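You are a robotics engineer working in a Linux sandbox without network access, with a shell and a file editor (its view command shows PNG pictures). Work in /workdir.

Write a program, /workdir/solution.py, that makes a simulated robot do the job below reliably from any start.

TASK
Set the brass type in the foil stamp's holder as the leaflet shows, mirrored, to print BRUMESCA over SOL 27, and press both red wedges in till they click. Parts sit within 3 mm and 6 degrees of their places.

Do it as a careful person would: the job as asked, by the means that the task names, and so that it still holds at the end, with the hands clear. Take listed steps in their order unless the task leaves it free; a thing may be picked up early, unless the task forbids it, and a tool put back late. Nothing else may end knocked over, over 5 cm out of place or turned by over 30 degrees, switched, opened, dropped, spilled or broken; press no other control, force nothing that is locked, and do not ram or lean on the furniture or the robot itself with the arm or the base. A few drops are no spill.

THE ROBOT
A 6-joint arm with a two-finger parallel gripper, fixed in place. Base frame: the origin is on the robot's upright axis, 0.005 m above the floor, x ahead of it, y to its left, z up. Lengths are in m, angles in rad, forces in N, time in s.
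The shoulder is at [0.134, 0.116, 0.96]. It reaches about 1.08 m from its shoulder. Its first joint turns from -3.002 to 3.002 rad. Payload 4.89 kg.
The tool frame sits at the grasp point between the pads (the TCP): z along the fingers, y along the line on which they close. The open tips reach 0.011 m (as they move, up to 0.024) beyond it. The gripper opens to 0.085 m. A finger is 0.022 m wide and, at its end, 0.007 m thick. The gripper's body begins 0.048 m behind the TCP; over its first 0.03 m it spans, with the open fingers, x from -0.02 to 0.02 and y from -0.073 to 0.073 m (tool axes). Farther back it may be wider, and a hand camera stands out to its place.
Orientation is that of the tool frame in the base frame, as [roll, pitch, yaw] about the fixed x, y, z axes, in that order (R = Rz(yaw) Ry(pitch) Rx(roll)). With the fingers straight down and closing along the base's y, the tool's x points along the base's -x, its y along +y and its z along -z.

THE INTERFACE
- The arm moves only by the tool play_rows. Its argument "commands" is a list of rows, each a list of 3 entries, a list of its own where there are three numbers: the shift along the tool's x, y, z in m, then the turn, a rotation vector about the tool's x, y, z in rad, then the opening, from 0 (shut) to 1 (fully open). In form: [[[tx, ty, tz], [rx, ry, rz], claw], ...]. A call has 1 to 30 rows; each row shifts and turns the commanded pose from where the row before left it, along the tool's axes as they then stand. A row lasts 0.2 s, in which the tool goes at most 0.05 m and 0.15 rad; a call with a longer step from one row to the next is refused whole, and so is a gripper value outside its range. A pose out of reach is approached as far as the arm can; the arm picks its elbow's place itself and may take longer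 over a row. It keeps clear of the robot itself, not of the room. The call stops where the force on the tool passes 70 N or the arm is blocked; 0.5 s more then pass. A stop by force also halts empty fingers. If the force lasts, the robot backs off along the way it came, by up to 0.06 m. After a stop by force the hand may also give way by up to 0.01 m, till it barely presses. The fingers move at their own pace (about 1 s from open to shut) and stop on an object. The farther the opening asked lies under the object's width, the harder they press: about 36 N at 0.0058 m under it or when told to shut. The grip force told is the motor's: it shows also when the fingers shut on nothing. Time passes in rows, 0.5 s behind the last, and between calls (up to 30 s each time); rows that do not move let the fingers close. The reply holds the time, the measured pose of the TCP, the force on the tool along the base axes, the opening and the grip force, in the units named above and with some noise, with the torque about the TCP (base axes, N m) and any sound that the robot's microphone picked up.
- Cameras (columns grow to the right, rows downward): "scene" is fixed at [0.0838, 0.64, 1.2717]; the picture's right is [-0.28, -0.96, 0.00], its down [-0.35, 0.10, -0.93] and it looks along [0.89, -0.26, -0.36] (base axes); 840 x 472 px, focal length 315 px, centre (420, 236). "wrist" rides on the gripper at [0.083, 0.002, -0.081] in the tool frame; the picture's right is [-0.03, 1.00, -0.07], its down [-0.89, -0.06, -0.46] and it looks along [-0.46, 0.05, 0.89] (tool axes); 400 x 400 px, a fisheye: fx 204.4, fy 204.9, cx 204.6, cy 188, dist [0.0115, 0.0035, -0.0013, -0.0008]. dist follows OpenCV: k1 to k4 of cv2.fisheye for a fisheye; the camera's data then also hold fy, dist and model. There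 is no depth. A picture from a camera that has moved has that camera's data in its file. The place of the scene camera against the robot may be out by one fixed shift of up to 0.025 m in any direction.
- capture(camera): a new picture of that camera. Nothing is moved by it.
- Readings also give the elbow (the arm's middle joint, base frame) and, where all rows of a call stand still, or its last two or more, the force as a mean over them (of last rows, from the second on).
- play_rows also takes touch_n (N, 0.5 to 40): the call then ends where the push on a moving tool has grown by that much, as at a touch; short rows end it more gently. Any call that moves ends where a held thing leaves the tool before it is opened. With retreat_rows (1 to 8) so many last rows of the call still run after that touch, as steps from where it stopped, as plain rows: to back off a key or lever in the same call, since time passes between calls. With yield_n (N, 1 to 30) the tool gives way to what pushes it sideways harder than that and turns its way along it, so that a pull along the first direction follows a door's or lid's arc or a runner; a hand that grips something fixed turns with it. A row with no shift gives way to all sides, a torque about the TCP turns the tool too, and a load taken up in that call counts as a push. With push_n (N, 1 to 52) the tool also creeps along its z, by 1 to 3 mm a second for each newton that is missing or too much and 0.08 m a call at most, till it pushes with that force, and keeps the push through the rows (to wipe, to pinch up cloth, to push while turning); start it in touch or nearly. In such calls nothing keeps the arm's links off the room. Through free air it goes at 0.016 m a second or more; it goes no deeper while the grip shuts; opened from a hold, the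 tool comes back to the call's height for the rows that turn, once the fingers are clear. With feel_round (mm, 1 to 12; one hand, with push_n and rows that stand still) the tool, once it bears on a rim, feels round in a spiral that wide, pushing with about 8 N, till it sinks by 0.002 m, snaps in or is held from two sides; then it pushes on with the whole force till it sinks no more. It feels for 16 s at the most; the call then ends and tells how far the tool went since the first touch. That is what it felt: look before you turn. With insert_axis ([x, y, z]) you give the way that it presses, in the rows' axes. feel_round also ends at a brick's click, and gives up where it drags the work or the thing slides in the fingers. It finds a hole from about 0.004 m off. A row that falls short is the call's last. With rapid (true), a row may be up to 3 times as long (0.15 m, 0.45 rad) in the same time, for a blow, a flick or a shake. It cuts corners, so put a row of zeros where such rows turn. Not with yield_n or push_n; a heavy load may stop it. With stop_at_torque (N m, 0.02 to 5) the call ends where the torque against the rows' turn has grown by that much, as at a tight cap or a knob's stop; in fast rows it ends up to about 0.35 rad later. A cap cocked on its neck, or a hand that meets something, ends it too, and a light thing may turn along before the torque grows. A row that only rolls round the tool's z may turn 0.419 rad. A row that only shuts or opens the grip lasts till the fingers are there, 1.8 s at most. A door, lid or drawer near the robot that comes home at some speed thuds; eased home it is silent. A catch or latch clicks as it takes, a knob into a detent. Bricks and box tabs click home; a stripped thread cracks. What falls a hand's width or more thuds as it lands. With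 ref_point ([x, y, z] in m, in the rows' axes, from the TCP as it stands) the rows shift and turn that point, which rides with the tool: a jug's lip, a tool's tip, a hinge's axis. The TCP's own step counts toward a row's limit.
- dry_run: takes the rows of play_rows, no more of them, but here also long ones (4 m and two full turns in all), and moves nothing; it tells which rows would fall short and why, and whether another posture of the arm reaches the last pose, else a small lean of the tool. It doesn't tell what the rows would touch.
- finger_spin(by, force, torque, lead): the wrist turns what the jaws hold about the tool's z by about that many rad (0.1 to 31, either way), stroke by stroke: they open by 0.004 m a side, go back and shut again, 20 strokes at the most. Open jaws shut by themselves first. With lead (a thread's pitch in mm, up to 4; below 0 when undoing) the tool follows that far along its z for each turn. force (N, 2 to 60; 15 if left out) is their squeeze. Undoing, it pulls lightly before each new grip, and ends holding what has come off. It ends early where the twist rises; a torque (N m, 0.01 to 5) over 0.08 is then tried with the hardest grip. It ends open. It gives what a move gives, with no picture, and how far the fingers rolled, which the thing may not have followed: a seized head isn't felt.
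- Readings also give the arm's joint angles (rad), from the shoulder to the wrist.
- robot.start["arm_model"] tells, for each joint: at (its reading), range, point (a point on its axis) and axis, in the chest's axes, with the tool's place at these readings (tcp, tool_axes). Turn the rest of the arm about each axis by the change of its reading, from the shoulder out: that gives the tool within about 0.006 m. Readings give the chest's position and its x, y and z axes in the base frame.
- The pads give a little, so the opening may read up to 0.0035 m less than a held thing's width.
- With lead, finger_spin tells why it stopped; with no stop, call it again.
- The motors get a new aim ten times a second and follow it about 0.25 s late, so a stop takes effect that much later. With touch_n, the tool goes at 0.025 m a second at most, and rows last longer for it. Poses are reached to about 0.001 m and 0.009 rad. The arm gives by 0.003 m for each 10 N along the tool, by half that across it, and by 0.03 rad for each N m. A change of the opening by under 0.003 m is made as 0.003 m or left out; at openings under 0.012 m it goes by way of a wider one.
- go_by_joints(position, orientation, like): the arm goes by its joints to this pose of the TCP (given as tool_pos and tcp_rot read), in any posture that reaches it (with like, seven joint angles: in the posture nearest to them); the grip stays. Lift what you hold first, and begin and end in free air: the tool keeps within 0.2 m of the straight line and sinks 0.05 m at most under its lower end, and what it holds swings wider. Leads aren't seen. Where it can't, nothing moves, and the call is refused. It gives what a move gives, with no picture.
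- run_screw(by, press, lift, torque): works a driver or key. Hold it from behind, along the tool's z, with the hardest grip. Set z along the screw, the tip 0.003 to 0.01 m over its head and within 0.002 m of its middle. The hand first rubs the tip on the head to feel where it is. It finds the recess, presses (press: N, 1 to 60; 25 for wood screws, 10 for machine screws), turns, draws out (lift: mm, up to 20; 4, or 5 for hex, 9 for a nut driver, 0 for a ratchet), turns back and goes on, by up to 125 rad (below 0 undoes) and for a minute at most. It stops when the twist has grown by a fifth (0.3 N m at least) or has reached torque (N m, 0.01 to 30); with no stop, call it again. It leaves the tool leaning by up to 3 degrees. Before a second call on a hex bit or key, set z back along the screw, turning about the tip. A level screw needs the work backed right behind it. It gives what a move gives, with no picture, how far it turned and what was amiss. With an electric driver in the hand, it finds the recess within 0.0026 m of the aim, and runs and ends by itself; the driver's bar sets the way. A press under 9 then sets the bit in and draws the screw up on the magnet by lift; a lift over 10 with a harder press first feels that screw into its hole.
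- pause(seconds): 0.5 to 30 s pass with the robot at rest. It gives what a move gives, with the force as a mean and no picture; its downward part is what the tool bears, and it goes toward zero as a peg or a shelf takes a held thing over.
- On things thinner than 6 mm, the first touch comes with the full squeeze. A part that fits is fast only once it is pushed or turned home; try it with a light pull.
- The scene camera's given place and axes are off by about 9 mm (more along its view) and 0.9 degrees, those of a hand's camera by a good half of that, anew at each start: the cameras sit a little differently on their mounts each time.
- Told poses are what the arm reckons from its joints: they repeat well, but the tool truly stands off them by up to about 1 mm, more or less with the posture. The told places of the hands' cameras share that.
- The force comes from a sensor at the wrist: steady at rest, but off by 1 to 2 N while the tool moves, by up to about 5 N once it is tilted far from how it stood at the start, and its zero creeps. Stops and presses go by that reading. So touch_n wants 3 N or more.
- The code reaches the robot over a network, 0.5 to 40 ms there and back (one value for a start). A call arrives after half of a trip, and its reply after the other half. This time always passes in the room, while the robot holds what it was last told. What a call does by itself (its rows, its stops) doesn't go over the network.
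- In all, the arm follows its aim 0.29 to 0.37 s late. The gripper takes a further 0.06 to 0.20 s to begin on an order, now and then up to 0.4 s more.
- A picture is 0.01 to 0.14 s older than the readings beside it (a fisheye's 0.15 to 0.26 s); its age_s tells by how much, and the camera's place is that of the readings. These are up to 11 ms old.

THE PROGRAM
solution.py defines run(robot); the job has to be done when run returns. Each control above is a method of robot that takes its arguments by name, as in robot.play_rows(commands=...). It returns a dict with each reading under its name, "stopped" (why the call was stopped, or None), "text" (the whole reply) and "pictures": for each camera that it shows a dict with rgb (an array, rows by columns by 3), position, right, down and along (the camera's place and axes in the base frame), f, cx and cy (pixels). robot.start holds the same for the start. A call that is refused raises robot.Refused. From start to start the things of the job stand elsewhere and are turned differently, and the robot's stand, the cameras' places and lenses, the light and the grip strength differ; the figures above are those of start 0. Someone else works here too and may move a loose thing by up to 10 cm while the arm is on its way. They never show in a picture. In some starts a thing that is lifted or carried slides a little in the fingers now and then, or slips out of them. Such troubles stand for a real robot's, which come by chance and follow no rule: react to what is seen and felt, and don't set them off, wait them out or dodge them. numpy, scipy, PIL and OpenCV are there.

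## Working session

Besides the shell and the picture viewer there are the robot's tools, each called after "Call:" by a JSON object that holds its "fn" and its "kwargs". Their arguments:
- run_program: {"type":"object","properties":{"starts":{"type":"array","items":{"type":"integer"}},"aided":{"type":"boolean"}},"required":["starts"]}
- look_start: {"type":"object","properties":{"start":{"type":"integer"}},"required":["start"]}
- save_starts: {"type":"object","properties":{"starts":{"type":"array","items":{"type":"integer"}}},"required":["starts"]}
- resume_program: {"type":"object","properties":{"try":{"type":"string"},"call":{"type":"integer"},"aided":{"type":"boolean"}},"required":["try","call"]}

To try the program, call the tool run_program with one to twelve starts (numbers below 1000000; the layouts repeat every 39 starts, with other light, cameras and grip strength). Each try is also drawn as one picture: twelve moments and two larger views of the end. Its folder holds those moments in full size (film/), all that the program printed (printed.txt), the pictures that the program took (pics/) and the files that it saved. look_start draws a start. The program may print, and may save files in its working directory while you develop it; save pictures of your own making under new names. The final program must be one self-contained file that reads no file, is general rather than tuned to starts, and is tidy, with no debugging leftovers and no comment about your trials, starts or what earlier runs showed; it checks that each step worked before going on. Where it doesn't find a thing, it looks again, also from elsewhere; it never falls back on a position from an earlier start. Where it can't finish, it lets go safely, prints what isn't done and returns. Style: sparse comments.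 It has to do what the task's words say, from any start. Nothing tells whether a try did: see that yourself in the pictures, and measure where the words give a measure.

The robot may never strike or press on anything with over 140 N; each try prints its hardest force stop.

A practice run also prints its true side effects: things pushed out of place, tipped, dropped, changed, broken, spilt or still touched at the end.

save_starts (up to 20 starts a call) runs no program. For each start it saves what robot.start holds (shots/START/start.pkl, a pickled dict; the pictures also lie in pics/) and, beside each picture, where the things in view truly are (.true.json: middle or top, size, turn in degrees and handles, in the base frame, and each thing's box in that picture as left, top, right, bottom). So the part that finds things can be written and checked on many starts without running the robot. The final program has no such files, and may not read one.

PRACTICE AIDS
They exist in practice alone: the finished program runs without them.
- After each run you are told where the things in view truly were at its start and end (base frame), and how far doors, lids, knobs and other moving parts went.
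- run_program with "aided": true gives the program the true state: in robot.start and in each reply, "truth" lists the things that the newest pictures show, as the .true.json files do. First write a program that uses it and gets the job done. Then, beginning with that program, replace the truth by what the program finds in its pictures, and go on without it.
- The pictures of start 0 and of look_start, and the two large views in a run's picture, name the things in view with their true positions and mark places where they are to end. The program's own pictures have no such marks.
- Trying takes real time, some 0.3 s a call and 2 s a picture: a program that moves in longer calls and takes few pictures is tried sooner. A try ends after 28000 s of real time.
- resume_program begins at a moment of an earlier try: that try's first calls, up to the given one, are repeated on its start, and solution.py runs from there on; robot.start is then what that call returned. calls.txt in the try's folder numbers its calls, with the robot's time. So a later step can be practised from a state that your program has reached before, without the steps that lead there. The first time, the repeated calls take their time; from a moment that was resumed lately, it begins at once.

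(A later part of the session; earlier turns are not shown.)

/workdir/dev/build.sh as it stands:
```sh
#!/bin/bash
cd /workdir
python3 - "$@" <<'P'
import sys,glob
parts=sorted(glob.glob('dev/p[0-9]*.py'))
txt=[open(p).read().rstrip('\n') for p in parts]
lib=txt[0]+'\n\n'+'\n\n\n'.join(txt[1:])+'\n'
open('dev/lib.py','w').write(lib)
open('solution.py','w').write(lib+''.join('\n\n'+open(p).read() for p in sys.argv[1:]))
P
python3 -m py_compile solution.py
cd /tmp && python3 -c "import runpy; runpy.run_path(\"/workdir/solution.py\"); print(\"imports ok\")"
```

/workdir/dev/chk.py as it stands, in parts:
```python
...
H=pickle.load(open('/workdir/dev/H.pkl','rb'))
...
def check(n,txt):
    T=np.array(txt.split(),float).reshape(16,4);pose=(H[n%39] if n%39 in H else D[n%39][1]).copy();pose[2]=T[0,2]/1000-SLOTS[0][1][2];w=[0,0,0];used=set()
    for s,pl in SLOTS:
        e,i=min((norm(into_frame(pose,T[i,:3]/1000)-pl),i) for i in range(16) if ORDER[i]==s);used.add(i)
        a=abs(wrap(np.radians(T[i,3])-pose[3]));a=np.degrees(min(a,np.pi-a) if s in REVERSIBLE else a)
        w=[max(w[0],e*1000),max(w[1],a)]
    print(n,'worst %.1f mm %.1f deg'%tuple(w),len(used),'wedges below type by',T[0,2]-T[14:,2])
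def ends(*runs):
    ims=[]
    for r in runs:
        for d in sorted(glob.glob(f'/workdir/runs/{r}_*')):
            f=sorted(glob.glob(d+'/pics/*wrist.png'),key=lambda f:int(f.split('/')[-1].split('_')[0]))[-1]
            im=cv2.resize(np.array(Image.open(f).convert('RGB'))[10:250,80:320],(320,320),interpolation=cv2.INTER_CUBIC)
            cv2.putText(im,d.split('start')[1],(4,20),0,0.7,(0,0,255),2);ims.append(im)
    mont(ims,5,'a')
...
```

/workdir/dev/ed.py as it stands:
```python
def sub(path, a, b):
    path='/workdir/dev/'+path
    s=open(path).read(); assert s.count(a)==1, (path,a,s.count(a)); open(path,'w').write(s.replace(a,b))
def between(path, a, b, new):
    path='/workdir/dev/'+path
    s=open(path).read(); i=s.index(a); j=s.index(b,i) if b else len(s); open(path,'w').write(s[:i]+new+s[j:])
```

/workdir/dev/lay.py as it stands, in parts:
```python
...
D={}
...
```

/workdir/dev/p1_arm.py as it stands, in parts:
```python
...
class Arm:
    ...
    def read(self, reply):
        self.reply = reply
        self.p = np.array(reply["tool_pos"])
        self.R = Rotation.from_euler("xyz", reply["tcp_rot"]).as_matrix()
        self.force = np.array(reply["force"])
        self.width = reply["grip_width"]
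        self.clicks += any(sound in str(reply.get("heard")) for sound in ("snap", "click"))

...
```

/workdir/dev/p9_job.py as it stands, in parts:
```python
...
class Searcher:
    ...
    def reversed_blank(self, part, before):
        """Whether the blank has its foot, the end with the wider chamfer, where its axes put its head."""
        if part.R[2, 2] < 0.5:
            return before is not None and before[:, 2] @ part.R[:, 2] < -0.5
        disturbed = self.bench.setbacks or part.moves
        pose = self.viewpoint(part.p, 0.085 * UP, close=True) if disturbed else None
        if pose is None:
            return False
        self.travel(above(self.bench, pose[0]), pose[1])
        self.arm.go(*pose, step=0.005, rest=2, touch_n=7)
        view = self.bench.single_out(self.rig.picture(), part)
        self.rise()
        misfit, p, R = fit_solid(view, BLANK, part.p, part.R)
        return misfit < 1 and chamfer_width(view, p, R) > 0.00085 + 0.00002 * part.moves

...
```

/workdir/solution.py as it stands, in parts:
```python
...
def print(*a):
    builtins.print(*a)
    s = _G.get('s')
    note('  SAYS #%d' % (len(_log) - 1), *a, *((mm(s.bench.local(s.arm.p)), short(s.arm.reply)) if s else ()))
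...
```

```bash
cd /workdir; sed -i 's/> 0.00085 + 0.00002 \* part.moves/> 0.00082 + 0.00002 * part.moves/' dev/p9_job.py; dev/build.sh; cat dev/p0_head.py; sed -n '1,/^class Arm/p' dev/p1_arm.py; sed -n '/def patches/,$p' dev/p7_bench.py; python3 - <<'E'
import ast,re,collections
s=open('/workdir/solution.py').read();t=ast.parse(s)
names=[n.name for n in ast.walk(t) if isinstance(n,(ast.FunctionDef,ast.ClassDef))]
for n in t.body:
    if isinstance(n,ast.Assign):
        names+=[x.id for tg in n.targets for x in ast.walk(tg) if isinstance(x,ast.Name)]
    if isinstance(n,(ast.Import,ast.ImportFrom)): names+=[a.asname or a.name for a in n.names]
print('unused',[n for n in set(names) if len(re.findall(r'\b'+n+r'\b',s))<2])
print('longest',max(map(len,s.splitlines())),'lines',len(s.splitlines()), [w for w in ('open(','pickle','truth','import os') if w in s])
print([l.strip() for l in s.splitlines() if '#' in l])
E
```

```text
imports ok
"""Sets the brass type BRUMESCA / SOL 27 in the foil stamp's holder and locks both lines with their wedges."""
from collections import Counter
from functools import cached_property, lru_cache
from itertools import islice, product

import cv2
import numpy as np
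from numpy.linalg import norm
from scipy.ndimage import binary_fill_holes, map_coordinates
from scipy.spatial.transform import Rotation
UP = np.array([0.0, 0.0, 1.0])
FULL_OPEN = 0.085
STRIDE = 0.025


class Trouble(Exception):
    pass


class Missing(Trouble):
    pass


def turn(axis, angle):
    R, i, j = np.eye(3), (axis + 1) % 3, (axis + 2) % 3
    R[i, i] = R[j, j] = np.cos(angle)
    R[i, j], R[j, i] = -np.sin(angle), np.sin(angle)
    return R


def spin(vector):
    return Rotation.from_rotvec(vector).as_matrix()


def rotvec(R):
    return Rotation.from_matrix(R).as_rotvec()


def wrap(angle):
    return (angle + np.pi) % (2 * np.pi) - np.pi


def heading(v):
    return np.arctan2(v[1], v[0])


def pointing(yaw, lean=0.0):
    """Fingers down, the camera's side towards yaw; a positive lean raises the camera."""
    return turn(2, yaw) @ np.diag([1.0, -1.0, -1.0]) @ turn(1, lean)


def tip_reach(opening):
    return np.interp(opening, [0, 0.02, 0.04, 0.06, 0.085], [0.0236, 0.0232, 0.0215, 0.018, 0.011])


class Arm:
    def patches(self, view, colour):
        """The middles of the patches of a colour that may be loose parts."""
        free = view.free
        if colour == "red":
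            free = free & ~self.cover(view, [(BLANK, mark, self.axes) for mark in self.marks], 2)
        mask = view.masks[colour] * free.repeat(2, axis=0).repeat(2, axis=1)
        count, labels, stats, _ = cv2.connectedComponentsWithStats(mask)
        for label in np.flatnonzero((stats[:, 4] > 60) & (stats[:, 4] < 30000) & (np.arange(count) > 0)):
            patch = (labels == label).astype(np.uint8)
            uv = cv2.findNonZero(patch)[:, 0].astype(np.float32) / 2
            pixel = norm(view.on_level(*uv.mean(axis=0).astype(int), self.level + 0.012) - view.eye) / view.camera.f[0]
            thickness = cv2.distanceTransform(patch, cv2.DIST_L2, 3).max() * pixel
            if not 0.5e-4 < len(uv) * pixel ** 2 / 4 < 25e-4 or (colour == "red" and thickness < 0.007):
                continue
            if view.plain[cv2.dilate(patch, np.ones((17, 17))) > cv2.dilate(patch, np.ones((9, 9)))].mean() < 0.35:
                continue
            along = uv @ np.linalg.eigh(np.cov(uv.T))[1][:, 1]
            for piece in np.array_split(uv[np.argsort(along)], max(1, int(np.ptp(along) * pixel / 0.021))):
                p = view.on_level(*np.int32(cv2.minEnclosingCircle(piece)[0]), self.level + 0.012)
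                if min(cv2.minAreaRect(piece)[1]) * pixel > 0.008 and self.shows(view, p):
                    yield p

    def carve(self, groups, part):
        """The largest ball near a part that is clear of the holder and of its colour in all views: radius and middle."""
        layer = grid(np.array([*part.p[:2], self.level]), np.eye(3), 51, 51, 0.0015).reshape(-1, 3)
        layer = layer[(self.beside_holder(layer) < 0.005) | (norm((layer - part.p)[:, :2], axis=1) < 0.01)]
        places = layer + np.arange(0.008, 0.052, 0.0015)[:, None, None] * UP
        q = self.local(places)
        radius = np.where([self.holder_distance(layer) < 0.0065 for layer in q], 0, np.inf)
        for views in groups:
            least = np.full(radius.shape, np.inf)
            for view in views:
                depth, seen = view.sample(view.solids[part.colour], places)
                least[seen] = np.minimum(least, depth * norm(places - view.eye, axis=2) / view.camera.f[0])[seen]
            radius = np.minimum(radius, np.nan_to_num(least, posinf=0))
        # The air above set type looks filled from all sides, so it counts less, as do places where the fingers found nothing.
        score = radius * np.interp(q[..., 2], (0.03, 0.04), (1, 0.65))
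        for p in self.missed_at[-2:]:
            score[norm(places - p, axis=2) < 0.012] *= 0.6
        # Of several parts in a row, the one at the line's open end comes first.
        in_row = (score > 0.65 * score.max()) & (q[..., 2] < q[..., 2].flat[score.argmax()] + 0.006)
        best = np.argmax(score - 0.25 * q[..., 0] + in_row)
        return radius.flat[best], places.reshape(-1, 3)[best]

    def forget(self, part, around=0.0):
        self.loose = [other for other in self.loose if other is not part
                      and (other.colour != part.colour or norm((other.p - part.p)[:2]) >= around)]

    def update(self, view, held=None):
        def gone(part):
            depth = view.sample(view.solids[part.colour], part.p[None, None])[0][0, 0]
            return part is not held and depth * norm(view.eye - part.p) < -0.6 and self.shows(view, part.p)

        view.free = view.clear & ~self.cover(view, [(part.sort, part.p, part.R) for part in self.set], 3)
        self.loose = [part for part in self.loose if not gone(part)]
        for colour in ("brass", "red"):
            for p in self.patches(view, colour):
                if held and norm(view.pixels(p) - view.pixels(held.p)) < 40:
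                    continue
                twins = [part for part in self.loose if part.colour == colour and norm((part.p - p)[:2]) < 0.015]
                if not twins:
                    self.loose.append(Part(colour, p, view))
                elif twins[0].sort is None and coarseness(view, p) < 1.1 * coarseness(twins[0].view, p):
                    twins[0].p, twins[0].view, twins[0].readings = p, view, None
                    self.loose = [part for part in self.loose if part not in twins[1:]]
unused ['run']
longest 132 lines 1707 []
["# The holder's frame: on the bench under its middle, x away from the wedges, y towards the long channel.", "# The leaflet's frame: on the bench in the middle of its front edge. The drawings' corners are in mm on its face.", '# Strokes in mm as they print; the faces carry them mirrored. P and 4 are the spare sorts.', "# A part's frame: at its middle, x along the line of type, y towards the letter's top, z out of the face or head.", "# In the holder's frame: the heated last, its leads, all that stands behind and left of the bench; then the bench's top.", '# The air above set type looks filled from all sides, so it counts less, as do places where the fingers found nothing.', "# Of several parts in a row, the one at the line's open end comes first.", '# A part left lying is easiest to stand up with its head towards the robot.', '# The blank and a slug on its face look alike until they are laid over.', '# Glare can hide a part from this one pose, so a second attempt goes by the closer look alone.', '# Locked type cannot move, so something lies on it.', '# A wedge that has fallen onto a red mark would pass for the mark.']
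```

```bash
cd /workdir/dev; ../py - <<'E'
from ed import *
sub('p7_bench.py','that is clear of the holder and of its colour in all views','that keeps off the holder and has its colour in all views')
E
cd ..; dev/build.sh; cp solution.py dev/final_v2.py; md5sum solution.py
```

```text
imports ok
fe60ab0dcef89b61353f0a955320b3a4  solution.py
```

Call:
{"fn": "run_program", "kwargs": {"starts": [110,111,112,113,114]}}

```text
start 110: the program ran to its end; ended at 850 s after 443 calls; force stops 0; side effects: none; picture: runs/043_start110/film.png
truly, at the start (base frame, m): letter b slug middle [0.219, 0.66, 0.752], turned 57.0 degrees; letter r slug middle [0.504, 0.449, 0.752], turned 168.0 degrees; letter u slug middle [0.439, 0.523, 0.752], turned 78.0 degrees; letter m slug middle [0.946, 0.525, 0.752], turned -78.0 degrees; letter e slug middle [0.314, 0.686, 0.752], turned 19.0 degrees; letter s slug middle [0.406, 0.452, 0.752], turned 141.0 degrees; letter c slug middle [0.709, 0.418, 0.752], turned 86.0 degrees; letter a slug middle [0.826, 0.429, 0.752], turned -160.0 degrees; letter s slug middle [0.771, 0.466, 0.752], turned -80.0 degrees; letter o slug middle [0.717, 0.656, 0.752], turned -70.0 degrees; letter l slug middle [0.412, 0.695, 0.752], turned -76.0 degrees; blank slug middle [0.275, 0.664, 0.749], turned 84.0 degrees; figure two slug middle [0.64, 0.647, 0.752], turned 111.0 degrees; figure seven slug middle [0.581, 0.49, 0.752], turned 56.0 degrees; locking wedge middle [0.352, 0.551, 0.748], turned 165.0 degrees; locking wedge middle [0.31, 0.489, 0.748], turned 174.0 degrees
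truly, at the end (base frame, m): letter b slug middle [0.631, 0.6, 0.764], turned -11.0 degrees; letter r slug middle [0.616, 0.603, 0.764], turned -11.0 degrees; letter u slug middle [0.6, 0.606, 0.764], turned -11.0 degrees; letter m slug middle [0.584, 0.609, 0.764], turned -11.0 degrees; letter e slug middle [0.568, 0.613, 0.764], turned -11.0 degrees; letter s slug middle [0.551, 0.615, 0.764], turned -11.0 degrees; letter c slug middle [0.536, 0.619, 0.764], turned -11.0 degrees; letter a slug middle [0.52, 0.622, 0.764], turned -11.0 degrees; letter s slug middle [0.605, 0.55, 0.764], turned -11.0 degrees; letter o slug middle [0.59, 0.553, 0.764], turned -11.0 degrees; letter l slug middle [0.574, 0.556, 0.764], turned -11.0 degrees; blank slug middle [0.558, 0.559, 0.761], turned 169.0 degrees; figure two slug middle [0.541, 0.562, 0.764], turned -11.0 degrees; figure seven slug middle [0.525, 0.566, 0.764], turned -11.0 degrees; locking wedge middle [0.504, 0.625, 0.763], turned -11.0 degrees; locking wedge middle [0.509, 0.569, 0.763], turned -11.0 degrees
E: it did not lift
Both lines are set and locked.

start 111: the program ran to its end; ended at 1082 s after 569 calls; force stops 0; side effects: none; picture: runs/043_start111/film.png
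truly, at the start (base frame, m): letter b slug middle [0.181, 0.626, 0.76], turned -74.0 degrees; letter r slug middle [0.785, 0.716, 0.76], turned -116.0 degrees; letter u slug middle [0.642, 0.572, 0.76], turned -65.0 degrees; letter m slug middle [0.13, 0.625, 0.76], turned 94.0 degrees; letter e slug middle [0.178, 0.818, 0.76], turned 55.0 degrees; letter s slug middle [0.599, 0.503, 0.76], turned -109.0 degrees; letter c slug middle [0.574, 0.568, 0.76], turned 60.0 degrees; letter a slug middle [0.541, 0.519, 0.76], turned 23.0 degrees; letter s slug middle [0.289, 0.644, 0.76], turned 163.0 degrees; letter o slug middle [0.082, 0.734, 0.76], turned 1.0 degrees; letter l slug middle [0.114, 0.585, 0.76], turned -55.0 degrees; blank slug middle [0.47, 0.623, 0.757], turned -165.0 degrees; figure two slug middle [0.676, 0.476, 0.76], turned 174.0 degrees; figure seven slug middle [0.158, 0.669, 0.76], turned -174.0 degrees; locking wedge middle [0.418, 0.63, 0.756], turned 173.0 degrees; locking wedge middle [0.151, 0.866, 0.756], turned -89.0 degrees
truly, at the end (base frame, m): letter b slug middle [0.476, 0.716, 0.772], turned -6.0 degrees; letter r slug middle [0.46, 0.717, 0.772], turned -6.0 degrees; letter u slug middle [0.444, 0.719, 0.772], turned -6.0 degrees; letter m slug middle [0.428, 0.721, 0.772], turned -6.0 degrees; letter e slug middle [0.411, 0.723, 0.772], turned -6.0 degrees; letter s slug middle [0.395, 0.724, 0.772], turned -6.0 degrees; letter c slug middle [0.379, 0.726, 0.772], turned -6.0 degrees; letter a slug middle [0.363, 0.728, 0.772], turned -6.0 degrees; letter s slug middle [0.454, 0.664, 0.772], turned -6.0 degrees; letter o slug middle [0.438, 0.666, 0.772], turned -6.0 degrees; letter l slug middle [0.422, 0.667, 0.772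], turned -6.0 degrees; blank slug middle [0.406, 0.669, 0.769], turned -6.0 degrees; figure two slug middle [0.39, 0.671, 0.772], turned -6.0 degrees; figure seven slug middle [0.374, 0.673, 0.772], turned -6.0 degrees; locking wedge middle [0.347, 0.73, 0.771], turned -6.0 degrees; locking wedge middle [0.357, 0.674, 0.771], turned -6.0 degrees
wedge: it did not lift
S: it has slipped out of the fingers
O: it has slipped out of the fingers
O: it has slipped out of the fingers
Both lines are set and locked.

start 112: the program ran to its end; ended at 769 s after 407 calls; force stops 0; side effects: none; picture: runs/043_start112/film.png
truly, at the start (base frame, m): letter b slug middle [0.379, 0.478, 0.746], turned 55.0 degrees; letter r slug middle [0.212, 0.595, 0.746], turned 55.0 degrees; letter u slug middle [0.675, 0.56, 0.746], turned 144.0 degrees; letter m slug middle [0.132, 0.504, 0.746], turned -130.0 degrees; letter e slug middle [0.59, 0.52, 0.746], turned 126.0 degrees; letter s slug middle [0.203, 0.699, 0.746], turned 25.0 degrees; letter c slug middle [0.492, 0.492, 0.746], turned -2.0 degrees; letter a slug middle [0.594, 0.583, 0.746], turned 138.0 degrees; letter s slug middle [0.457, 0.713, 0.746], turned 162.0 degrees; letter o slug middle [0.453, 0.535, 0.746], turned 58.0 degrees; letter l slug middle [0.072, 0.766, 0.746], turned -9.0 degrees; blank slug middle [0.771, 0.704, 0.743], turned -66.0 degrees; figure two slug middle [0.281, 0.646, 0.746], turned -123.0 degrees; figure seven slug middle [0.41, 0.538, 0.746], turned -160.0 degrees; locking wedge middle [0.552, 0.565, 0.742], turned 62.0 degrees; locking wedge middle [0.592, 0.665, 0.742], turned 172.0 degrees
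truly, at the end (base frame, m): letter b slug middle [0.5, 0.67, 0.758], turned -3.0 degrees; letter r slug middle [0.484, 0.671, 0.758], turned -3.0 degrees; letter u slug middle [0.468, 0.671, 0.758], turned -3.0 degrees; letter m slug middle [0.452, 0.673, 0.758], turned -3.0 degrees; letter e slug middle [0.436, 0.674, 0.758], turned -3.0 degrees; letter s slug middle [0.481, 0.617, 0.758], turned 177.0 degrees; letter c slug middle [0.403, 0.675, 0.758], turned -3.0 degrees; letter a slug middle [0.387, 0.676, 0.758], turned -3.0 degrees; letter s slug middle [0.42, 0.675, 0.758], turned 177.0 degrees; letter o slug middle [0.465, 0.618, 0.758], turned 177.0 degrees; letter l slug middle [0.449, 0.619, 0.758], turned -3.0 degrees; blank slug middle [0.433, 0.62, 0.755], turned -3.0 degrees; figure two slug middle [0.416, 0.621, 0.758], turned -3.0 degrees; figure seven slug middle [0.4, 0.622, 0.758], turned -3.0 degrees; locking wedge middle [0.37, 0.677, 0.757], turned -3.0 degrees; locking wedge middle [0.383, 0.623, 0.757], turned 177.0 degrees
Both lines are set and locked.

start 113: the program ran to its end; ended at 686 s after 370 calls; force stops 0; side effects: none; picture: runs/043_start113/film.png
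truly, at the start (base frame, m): letter b slug middle [0.667, 0.372, 0.748], turned -117.0 degrees; letter r slug middle [0.556, 0.207, 0.748], turned -119.0 degrees; letter u slug middle [0.741, 0.229, 0.748], turned 85.0 degrees; letter m slug middle [0.794, 0.097, 0.748], turned -59.0 degrees; letter e slug middle [0.678, 0.233, 0.748], turned -121.0 degrees; letter s slug middle [0.508, 0.246, 0.748], turned -46.0 degrees; letter c slug middle [0.688, 0.153, 0.748], turned -130.0 degrees; letter a slug middle [0.842, 0.169, 0.748], turned -133.0 degrees; letter s slug middle [0.626, 0.135, 0.748], turned 30.0 degrees; letter o slug middle [0.32, 0.364, 0.748], turned -115.0 degrees; letter l slug middle [0.729, 0.125, 0.748], turned 140.0 degrees; blank slug middle [0.362, 0.552, 0.746], turned 134.0 degrees; figure two slug middle [0.538, 0.454, 0.748], turned 104.0 degrees; figure seven slug middle [0.479, 0.308, 0.748], turned -57.0 degrees; locking wedge middle [0.739, 0.291, 0.744], turned 163.0 degrees; locking wedge middle [0.487, 0.445, 0.744], turned 13.0 degrees
truly, at the end (base frame, m): letter b slug middle [0.669, 0.306, 0.76], turned -36.0 degrees; letter r slug middle [0.656, 0.316, 0.76], turned -36.0 degrees; letter u slug middle [0.643, 0.325, 0.76], turned -36.0 degrees; letter m slug middle [0.63, 0.334, 0.76], turned -36.0 degrees; letter e slug middle [0.618, 0.345, 0.76], turned -36.0 degrees; letter s slug middle [0.604, 0.354, 0.76], turned 144.0 degrees; letter c slug middle [0.591, 0.363, 0.76], turned -36.0 degrees; letter a slug middle [0.578, 0.374, 0.76], turned -37.0 degrees; letter s slug middle [0.624, 0.272, 0.76], turned 144.0 degrees; letter o slug middle [0.611, 0.282, 0.76], turned -36.0 degrees; letter l slug middle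 [0.598, 0.291, 0.76], turned -36.0 degrees; blank slug middle [0.585, 0.301, 0.758], turned 144.0 degrees; figure two slug middle [0.571, 0.311, 0.76], turned -36.0 degrees; figure seven slug middle [0.559, 0.321, 0.76], turned -36.0 degrees; locking wedge middle [0.564, 0.383, 0.759], turned -36.0 degrees; locking wedge middle [0.545, 0.33, 0.759], turned -36.0 degrees
Both lines are set and locked.

start 114: the program ran to its end; ended at 839 s after 455 calls; force stops 0; side effects: none; picture: runs/043_start114/film.png
truly, at the start (base frame, m): letter b slug middle [0.739, 0.359, 0.761], turned -159.0 degrees; letter r slug middle [0.566, 0.398, 0.761], turned 60.0 degrees; letter u slug middle [0.602, 0.102, 0.761], turned 170.0 degrees; letter m slug middle [0.697, 0.531, 0.761], turned 95.0 degrees; letter e slug middle [0.562, 0.557, 0.761], turned -164.0 degrees; letter s slug middle [0.603, 0.157, 0.761], turned 133.0 degrees; letter c slug middle [0.635, 0.345, 0.761], turned -64.0 degrees; letter a slug middle [0.616, -0.136, 0.761], turned -101.0 degrees; letter s slug middle [0.681, 0.095, 0.761], turned 93.0 degrees; letter o slug middle [0.529, 0.259, 0.761], turned 4.0 degrees; letter l slug middle [0.547, 0.204, 0.761], turned -89.0 degrees; blank slug middle [0.707, 0.036, 0.758], turned -170.0 degrees; figure two slug middle [0.604, 0.227, 0.761], turned -111.0 degrees; figure seven slug middle [0.581, -0.114, 0.761], turned -105.0 degrees; locking wedge middle [0.782, 0.164, 0.757], turned 165.0 degrees; locking wedge middle [0.893, -0.055, 0.757], turned -16.0 degrees
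truly, at the end (base frame, m): letter b slug middle [0.737, 0.146, 0.773], turned -87.0 degrees; letter r slug middle [0.735, 0.162, 0.773], turned -87.0 degrees; letter u slug middle [0.734, 0.178, 0.773], turned -87.0 degrees; letter m slug middle [0.733, 0.194, 0.773], turned -87.0 degrees; letter e slug middle [0.733, 0.21, 0.773], turned -87.0 degrees; letter s slug middle [0.682, 0.159, 0.773], turned -87.0 degrees; letter c slug middle [0.73, 0.244, 0.773], turned -87.0 degrees; letter a slug middle [0.729, 0.26, 0.773], turned -87.0 degrees; letter s slug middle [0.732, 0.227, 0.773], turned -87.0 degrees; letter o slug middle [0.68, 0.175, 0.773], turned 93.0 degrees; letter l slug middle [0.68, 0.191, 0.773], turned -87.0 degrees; blank slug middle [0.678, 0.207, 0.77], turned -87.0 degrees; figure two slug middle [0.677, 0.223, 0.773], turned -87.0 degrees; figure seven slug middle [0.676, 0.24, 0.773], turned -87.0 degrees; locking wedge middle [0.729, 0.276, 0.771], turned -87.0 degrees; locking wedge middle [0.676, 0.256, 0.771], turned -87.0 degrees
U: it has slipped out of the fingers
S: it did not lift
wedge: it has slipped out of the fingers
Both lines are set and locked.
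```

```bash
cd /workdir/dev; ../py - <<'E'
from chk import *
check(110,'631 600 764 -11 616 603 764 -11 600 606 764 -11 584 609 764 -11 568 613 764 -11 551 615 764 -11 536 619 764 -11 520 622 764 -11 605 550 764 -11 590 553 764 -11 574 556 764 -11 558 559 761 169 541 562 764 -11 525 566 764 -11 504 625 763 -11 509 569 763 -11')
check(111,'476 716 772 -6 460 717 772 -6 444 719 772 -6 428 721 772 -6 411 723 772 -6 395 724 772 -6 379 726 772 -6 363 728 772 -6 454 664 772 -6 438 666 772 -6 422 667 772 -6 406 669 769 -6 390 671 772 -6 374 673 772 -6 347 730 771 -6 357 674 771 -6')
check(112,'500 670 758 -3 484 671 758 -3 468 671 758 -3 452 673 758 -3 436 674 758 -3 481 617 758 177 403 675 758 -3 387 676 758 -3 420 675 758 177 465 618 758 177 449 619 758 -3 433 620 755 -3 416 621 758 -3 400 622 758 -3 370 677 757 -3 383 623 757 177')
check(113,'669 306 760 -36 656 316 760 -36 643 325 760 -36 630 334 760 -36 618 345 760 -36 604 354 760 144 591 363 760 -36 578 374 760 -37 624 272 760 144 611 282 760 -36 598 291 760 -36 585 301 758 144 571 311 760 -36 559 321 760 -36 564 383 759 -36 545 330 759 -36')
check(114,'737 146 773 -87 735 162 773 -87 734 178 773 -87 733 194 773 -87 733 210 773 -87 682 159 773 -87 730 244 773 -87 729 260 773 -87 732 227 773 -87 680 175 773 93 680 191 773 -87 678 207 770 -87 677 223 773 -87 676 240 773 -87 729 276 771 -87 676 256 771 -87')
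E
```

```text
110 worst 1.4 mm 0.3 deg 16 wedges below type by [1. 1.]
111 worst 0.9 mm 0.2 deg 16 wedges below type by [1. 1.]
112 worst 1.6 mm 0.2 deg 16 wedges below type by [1. 1.]
113 worst 1.8 mm 0.8 deg 16 wedges below type by [1. 1.]
114 worst 448.6 mm 44.5 deg 14 wedges below type by [2. 2.]
```

Call:
{"fn": "run_program", "kwargs": {"starts": [115,116,117,118,119]}}

```text
start 115: the program ran to its end; ended at 763 s after 418 calls; force stops 0; side effects: none; picture: runs/044_start115/film.png
truly, at the start (base frame, m): letter b slug middle [0.63, -0.333, 0.754], turned 34.0 degrees; letter r slug middle [0.656, -0.057, 0.754], turned 21.0 degrees; letter u slug middle [0.495, -0.343, 0.754], turned -29.0 degrees; letter m slug middle [0.696, -0.482, 0.754], turned -144.0 degrees; letter e slug middle [0.725, 0.147, 0.754], turned -139.0 degrees; letter s slug middle [0.719, -0.021, 0.754], turned 29.0 degrees; letter c slug middle [0.672, 0.021, 0.754], turned -89.0 degrees; letter a slug middle [0.559, -0.196, 0.754], turned -164.0 degrees; letter s slug middle [0.77, 0.051, 0.754], turned 46.0 degrees; letter o slug middle [0.84, 0.041, 0.754], turned 136.0 degrees; letter l slug middle [0.499, -0.285, 0.754], turned -66.0 degrees; blank slug middle [0.624, -0.094, 0.752], turned -50.0 degrees; figure two slug middle [0.705, -0.36, 0.754], turned 102.0 degrees; figure seven slug middle [0.73, -0.26, 0.754], turned -62.0 degrees; locking wedge middle [0.756, -0.232, 0.75], turned 141.0 degrees; locking wedge middle [0.823, -0.155, 0.75], turned 153.0 degrees
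truly, at the end (base frame, m): letter b slug middle [0.699, -0.242, 0.766], turned -122.0 degrees; letter r slug middle [0.708, -0.228, 0.766], turned -122.0 degrees; letter u slug middle [0.716, -0.214, 0.766], turned -122.0 degrees; letter m slug middle [0.725, -0.201, 0.766], turned -122.0 degrees; letter e slug middle [0.733, -0.187, 0.766], turned -122.0 degrees; letter s slug middle [0.742, -0.173, 0.766], turned 58.0 degrees; letter c slug middle [0.751, -0.16, 0.766], turned -122.0 degrees; letter a slug middle [0.76, -0.146, 0.766], turned -122.0 degrees; letter s slug middle [0.662, -0.198, 0.766], turned 58.0 degrees; letter o slug middle [0.671, -0.185, 0.766], turned -122.0 degrees; letter l slug middle [0.679, -0.172, 0.766], turned -122.0 degrees; blank slug middle [0.688, -0.158, 0.764], turned 58.0 degrees; figure two slug middle [0.697, -0.144, 0.766], turned -122.0 degrees; figure seven slug middle [0.706, -0.13, 0.766], turned -122.0 degrees; locking wedge middle [0.769, -0.132, 0.765], turned -122.0 degrees; locking wedge middle [0.715, -0.116, 0.765], turned -122.0 degrees
Both lines are set and locked.

start 116: the program ran to its end; ended at 837 s after 465 calls; force stops 0; side effects: none; picture: runs/044_start116/film.png
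truly, at the start (base frame, m): letter b slug middle [0.302, 0.506, 0.757], turned 133.0 degrees; letter r slug middle [0.142, 0.714, 0.757], turned -21.0 degrees; letter u slug middle [-0.02, 0.498, 0.757], turned 56.0 degrees; letter m slug middle [0.512, 0.684, 0.757], turned 60.0 degrees; letter e slug middle [0.489, 0.524, 0.757], turned 176.0 degrees; letter s slug middle [0.141, 0.477, 0.757], turned 116.0 degrees; letter c slug middle [0.099, 0.811, 0.757], turned 74.0 degrees; letter a slug middle [0.4, 0.669, 0.757], turned 63.0 degrees; letter s slug middle [0.166, 0.554, 0.757], turned -78.0 degrees; letter o slug middle [0.649, 0.437, 0.757], turned -76.0 degrees; letter l slug middle [0.542, 0.565, 0.757], turned 117.0 degrees; blank slug middle [0.212, 0.588, 0.754], turned 13.0 degrees; figure two slug middle [0.408, 0.435, 0.757], turned -78.0 degrees; figure seven slug middle [0.72, 0.576, 0.757], turned -21.0 degrees; locking wedge middle [0.523, 0.494, 0.753], turned -20.0 degrees; locking wedge middle [0.572, 0.502, 0.753], turned -2.0 degrees
truly, at the end (base frame, m): letter b slug middle [0.421, 0.63, 0.769], turned -8.0 degrees; letter r slug middle [0.405, 0.632, 0.769], turned -8.0 degrees; letter u slug middle [0.39, 0.635, 0.769], turned -8.0 degrees; letter m slug middle [0.374, 0.636, 0.769], turned -8.0 degrees; letter e slug middle [0.357, 0.64, 0.769], turned -8.0 degrees; letter s slug middle [0.398, 0.579, 0.769], turned 172.0 degrees; letter c slug middle [0.325, 0.644, 0.769], turned -8.0 degrees; letter a slug middle [0.309, 0.647, 0.769], turned -8.0 degrees; letter s slug middle [0.341, 0.641, 0.769], turned -8.0 degrees; letter o slug middle [0.382, 0.582, 0.769], turned -8.0 degrees; letter l slug middle [0.366, 0.584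, 0.769], turned -8.0 degrees; blank slug middle [0.349, 0.586, 0.766], turned 172.0 degrees; figure two slug middle [0.333, 0.589, 0.769], turned -8.0 degrees; figure seven slug middle [0.317, 0.59, 0.769], turned -8.0 degrees; locking wedge middle [0.292, 0.648, 0.768], turned -8.0 degrees; locking wedge middle [0.301, 0.593, 0.768], turned -8.0 degrees
wedge: it has slipped out of the fingers
wedge: it has slipped out of the fingers
Both lines are set and locked.

start 117: the program ran to its end; ended at 915 s after 464 calls; force stops 0; side effects: none; picture: runs/044_start117/film.png
truly, at the start (base frame, m): letter b slug middle [0.659, 0.498, 0.76], turned -79.0 degrees; letter r slug middle [0.779, 0.152, 0.76], turned 126.0 degrees; letter u slug middle [0.925, 0.108, 0.76], turned 38.0 degrees; letter m slug middle [0.584, 0.738, 0.76], turned 81.0 degrees; letter e slug middle [0.707, 0.324, 0.76], turned -140.0 degrees; letter s slug middle [0.556, 0.578, 0.76], turned 165.0 degrees; letter c slug middle [0.786, 0.467, 0.76], turned 113.0 degrees; letter a slug middle [0.736, 0.192, 0.76], turned -157.0 degrees; letter s slug middle [1.069, 0.313, 0.76], turned 113.0 degrees; letter o slug middle [0.909, 0.238, 0.76], turned 138.0 degrees; letter l slug middle [0.479, 0.595, 0.76], turned -162.0 degrees; blank slug middle [1.013, 0.15, 0.757], turned -25.0 degrees; figure two slug middle [0.768, 0.293, 0.76], turned -144.0 degrees; figure seven slug middle [0.954, 0.182, 0.76], turned 100.0 degrees; locking wedge middle [0.666, 0.27, 0.756], turned -130.0 degrees; locking wedge middle [0.876, 0.281, 0.756], turned 133.0 degrees
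truly, at the end (base frame, m): letter b slug middle [0.829, 0.376, 0.772], turned -34.0 degrees; letter r slug middle [0.815, 0.385, 0.772], turned -34.0 degrees; letter u slug middle [0.802, 0.394, 0.772], turned -34.0 degrees; letter m slug middle [0.788, 0.404, 0.772], turned -34.0 degrees; letter e slug middle [0.775, 0.412, 0.772], turned -34.0 degrees; letter s slug middle [0.785, 0.34, 0.772], turned -34.0 degrees; letter c slug middle [0.748, 0.43, 0.772], turned -34.0 degrees; letter a slug middle [0.735, 0.439, 0.772], turned -34.0 degrees; letter s slug middle [0.762, 0.422, 0.772], turned -34.0 degrees; letter o slug middle [0.772, 0.35, 0.772], turned -34.0 degrees; letter l slug middle [0.759, 0.359, 0.772], turned -34.0 degrees; blank slug middle [0.745, 0.368, 0.769], turned 146.0 degrees; figure two slug middle [0.732, 0.376, 0.772], turned -34.0 degrees; figure seven slug middle [0.718, 0.386, 0.772], turned -34.0 degrees; locking wedge middle [0.721, 0.449, 0.771], turned -34.0 degrees; locking wedge middle [0.704, 0.395, 0.771], turned -34.0 degrees
M: the fingers did not close on it squarely
Both lines are set and locked.

start 118: the program ran to its end; ended at 752 s after 398 calls; force stops 0; side effects: none; picture: runs/044_start118/film.png
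truly, at the start (base frame, m): letter b slug middle [0.572, 0.546, 0.757], turned 159.0 degrees; letter r slug middle [0.757, 0.446, 0.757], turned 47.0 degrees; letter u slug middle [0.497, 0.494, 0.757], turned 54.0 degrees; letter m slug middle [0.619, 0.497, 0.757], turned 54.0 degrees; letter e slug middle [0.169, 0.627, 0.757], turned 21.0 degrees; letter s slug middle [0.289, 0.674, 0.757], turned 65.0 degrees; letter c slug middle [0.413, 0.449, 0.757], turned 123.0 degrees; letter a slug middle [0.379, 0.484, 0.757], turned 119.0 degrees; letter s slug middle [0.076, 0.56, 0.757], turned 43.0 degrees; letter o slug middle [0.45, 0.686, 0.757], turned 156.0 degrees; letter l slug middle [0.284, 0.523, 0.757], turned -12.0 degrees; blank slug middle [0.148, 0.803, 0.755], turned -136.0 degrees; figure two slug middle [0.789, 0.569, 0.757], turned -134.0 degrees; figure seven slug middle [0.242, 0.683, 0.757], turned -43.0 degrees; locking wedge middle [0.62, 0.601, 0.754], turned 160.0 degrees; locking wedge middle [0.523, 0.68, 0.754], turned -11.0 degrees
truly, at the end (base frame, m): letter b slug middle [0.517, 0.623, 0.769], turned -2.0 degrees; letter r slug middle [0.501, 0.624, 0.769], turned -2.0 degrees; letter u slug middle [0.485, 0.624, 0.769], turned -3.0 degrees; letter m slug middle [0.468, 0.625, 0.769], turned -3.0 degrees; letter e slug middle [0.452, 0.626, 0.769], turned -2.0 degrees; letter s slug middle [0.499, 0.57, 0.769], turned 178.0 degrees; letter c slug middle [0.419, 0.627, 0.769], turned -3.0 degrees; letter a slug middle [0.403, 0.628, 0.769], turned -3.0 degrees; letter s slug middle [0.435, 0.627, 0.769], turned 178.0 degrees; letter o slug middle [0.483, 0.57, 0.769], turned -2.0 degrees; letter l slug middle [0.467,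 0.571, 0.769], turned -2.0 degrees; blank slug middle [0.451, 0.572, 0.767], turned -2.0 degrees; figure two slug middle [0.434, 0.573, 0.769], turned -3.0 degrees; figure seven slug middle [0.418, 0.573, 0.769], turned -3.0 degrees; locking wedge middle [0.401, 0.574, 0.768], turned -3.0 degrees; locking wedge middle [0.387, 0.629, 0.768], turned -3.0 degrees
Both lines are set and locked.

start 119: the program ran to its end; ended at 715 s after 381 calls; force stops 0; side effects: none; picture: runs/044_start119/film.png
truly, at the start (base frame, m): letter b slug middle [0.43, 0.62, 0.743], turned 111.0 degrees; letter r slug middle [0.459, 0.429, 0.743], turned -2.0 degrees; letter u slug middle [0.368, 0.465, 0.743], turned 59.0 degrees; letter m slug middle [0.623, 0.479, 0.743], turned 90.0 degrees; letter e slug middle [0.137, 0.446, 0.743], turned 33.0 degrees; letter s slug middle [0.381, 0.419, 0.743], turned 6.0 degrees; letter c slug middle [0.335, 0.639, 0.743], turned -102.0 degrees; letter a slug middle [0.52, 0.417, 0.743], turned -117.0 degrees; letter s slug middle [0.278, 0.452, 0.743], turned 108.0 degrees; letter o slug middle [0.491, 0.616, 0.743], turned 93.0 degrees; letter l slug middle [0.758, 0.485, 0.743], turned -94.0 degrees; blank slug middle [0.612, 0.402, 0.74], turned -67.0 degrees; figure two slug middle [0.7, 0.578, 0.743], turned 151.0 degrees; figure seven slug middle [0.515, 0.378, 0.743], turned 6.0 degrees; locking wedge middle [0.813, 0.605, 0.739], turned -23.0 degrees; locking wedge middle [0.316, 0.401, 0.739], turned -76.0 degrees
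truly, at the end (base frame, m): letter b slug middle [0.551, 0.566, 0.755], turned -7.0 degrees; letter r slug middle [0.535, 0.567, 0.755], turned -7.0 degrees; letter u slug middle [0.519, 0.569, 0.755], turned -7.0 degrees; letter m slug middle [0.503, 0.571, 0.755], turned -7.0 degrees; letter e slug middle [0.487, 0.573, 0.755], turned -7.0 degrees; letter s slug middle [0.47, 0.575, 0.755], turned 173.0 degrees; letter c slug middle [0.455, 0.577, 0.755], turned -7.0 degrees; letter a slug middle [0.439, 0.579, 0.755], turned -7.0 degrees; letter s slug middle [0.529, 0.514, 0.755], turned 173.0 degrees; letter o slug middle [0.513, 0.515, 0.755], turned 173.0 degrees; letter l slug middle [0.497, 0.517, 0.755], turned -7.0 degrees; blank slug middle [0.481, 0.519, 0.752], turned -7.0 degrees; figure two slug middle [0.465, 0.521, 0.755], turned -7.0 degrees; figure seven slug middle [0.448, 0.523, 0.755], turned -7.0 degrees; locking wedge middle [0.432, 0.525, 0.754], turned -7.0 degrees; locking wedge middle [0.422, 0.581, 0.754], turned -7.0 degrees
Both lines are set and locked.
```

```bash
cd /workdir/dev; ../py - <<'E'
from chk import *
print(36 in H, H.get(36), D[36][1])
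check(115,'699 -242 766 -122 708 -228 766 -122 716 -214 766 -122 725 -201 766 -122 733 -187 766 -122 742 -173 766 58 751 -160 766 -122 760 -146 766 -122 662 -198 766 58 671 -185 766 -122 679 -172 766 -122 688 -158 764 58 697 -144 766 -122 706 -130 766 -122 769 -132 765 -122 715 -116 765 -122')
check(116,'421 630 769 -8 405 632 769 -8 390 635 769 -8 374 636 769 -8 357 640 769 -8 398 579 769 172 325 644 769 -8 309 647 769 -8 341 641 769 -8 382 582 769 -8 366 584 769 -8 349 586 766 172 333 589 769 -8 317 590 769 -8 292 648 768 -8 301 593 768 -8')
check(117,'829 376 772 -34 815 385 772 -34 802 394 772 -34 788 404 772 -34 775 412 772 -34 785 340 772 -34 748 430 772 -34 735 439 772 -34 762 422 772 -34 772 350 772 -34 759 359 772 -34 745 368 769 146 732 376 772 -34 718 386 772 -34 721 449 771 -34 704 395 771 -34')
check(118,'517 623 769 -2 501 624 769 -2 485 624 769 -3 468 625 769 -3 452 626 769 -2 499 570 769 178 419 627 769 -3 403 628 769 -3 435 627 769 178 483 570 769 -2 467 571 769 -2 451 572 767 -2 434 573 769 -3 418 573 769 -3 401 574 768 -3 387 629 768 -3')
check(119,'551 566 755 -7 535 567 755 -7 519 569 755 -7 503 571 755 -7 487 573 755 -7 470 575 755 173 455 577 755 -7 439 579 755 -7 529 514 755 173 513 515 755 173 497 517 755 -7 481 519 752 -7 465 521 755 -7 448 523 755 -7 432 525 754 -7 422 581 754 -7')
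ends('043','044')
E
```

```text
Traceback (most recent call last):
  File "<stdin>", line 2, in <module>
KeyError: 36
```

View /workdir/view/a.png

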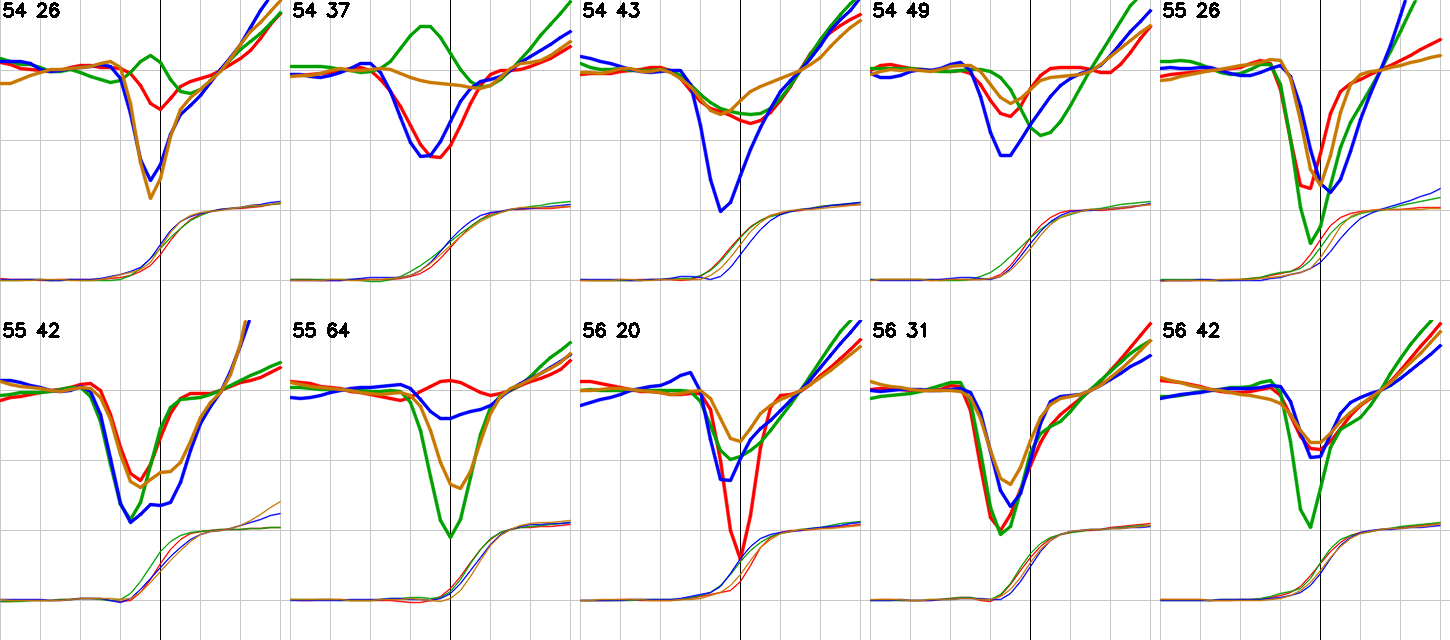

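View /workdir/runs/043_start114/film.png

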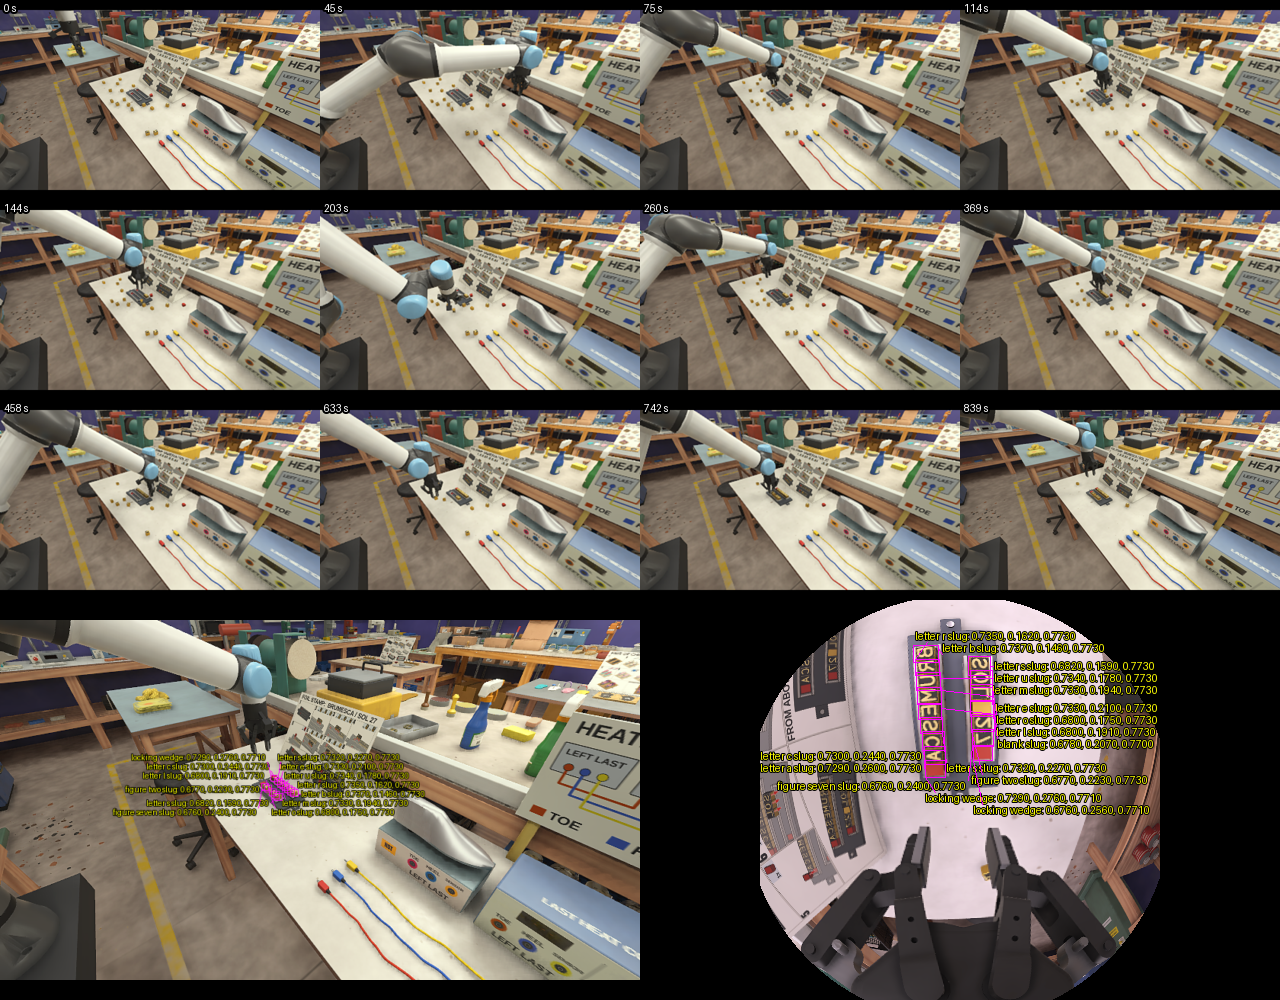

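```bash
cd /workdir/dev; ../py - <<'E'
from chk import *
print(H.get(36)); print([d for d in glob.glob('/workdir/runs/*start36')+glob.glob('/workdir/runs/*start75')])
check(115,'699 -242 766 -122 708 -228 766 -122 716 -214 766 -122 725 -201 766 -122 733 -187 766 -122 742 -173 766 58 751 -160 766 -122 760 -146 766 -122 662 -198 766 58 671 -185 766 -122 679 -172 766 -122 688 -158 764 58 697 -144 766 -122 706 -130 766 -122 769 -132 765 -122 715 -116 765 -122')
check(116,'421 630 769 -8 405 632 769 -8 390 635 769 -8 374 636 769 -8 357 640 769 -8 398 579 769 172 325 644 769 -8 309 647 769 -8 341 641 769 -8 382 582 769 -8 366 584 769 -8 349 586 766 172 333 589 769 -8 317 590 769 -8 292 648 768 -8 301 593 768 -8')
check(117,'829 376 772 -34 815 385 772 -34 802 394 772 -34 788 404 772 -34 775 412 772 -34 785 340 772 -34 748 430 772 -34 735 439 772 -34 762 422 772 -34 772 350 772 -34 759 359 772 -34 745 368 769 146 732 376 772 -34 718 386 772 -34 721 449 771 -34 704 395 771 -34')
check(118,'517 623 769 -2 501 624 769 -2 485 624 769 -3 468 625 769 -3 452 626 769 -2 499 570 769 178 419 627 769 -3 403 628 769 -3 435 627 769 178 483 570 769 -2 467 571 769 -2 451 572 767 -2 434 573 769 -3 418 573 769 -3 401 574 768 -3 387 629 768 -3')
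check(119,'551 566 755 -7 535 567 755 -7 519 569 755 -7 503 571 755 -7 487 573 755 -7 470 575 755 173 455 577 755 -7 439 579 755 -7 529 514 755 173 513 515 755 173 497 517 755 -7 481 519 752 -7 465 521 755 -7 448 523 755 -7 432 525 754 -7 422 581 754 -7')
ends('043','044')
E
```

```text
[ 0.70889999 -0.20590634  0.74099981 -2.29497324]
['/workdir/runs/027_start36']
115 worst 1.2 mm 0.1 deg 16 wedges below type by [1. 1.]
116 worst 1.6 mm 0.3 deg 16 wedges below type by [1. 1.]
117 worst 1.2 mm 0.1 deg 16 wedges below type by [1. 1.]
118 worst 2.4 mm 1.0 deg 16 wedges below type by [1. 1.]
119 worst 1.2 mm 0.1 deg 16 wedges below type by [1. 1.]
```

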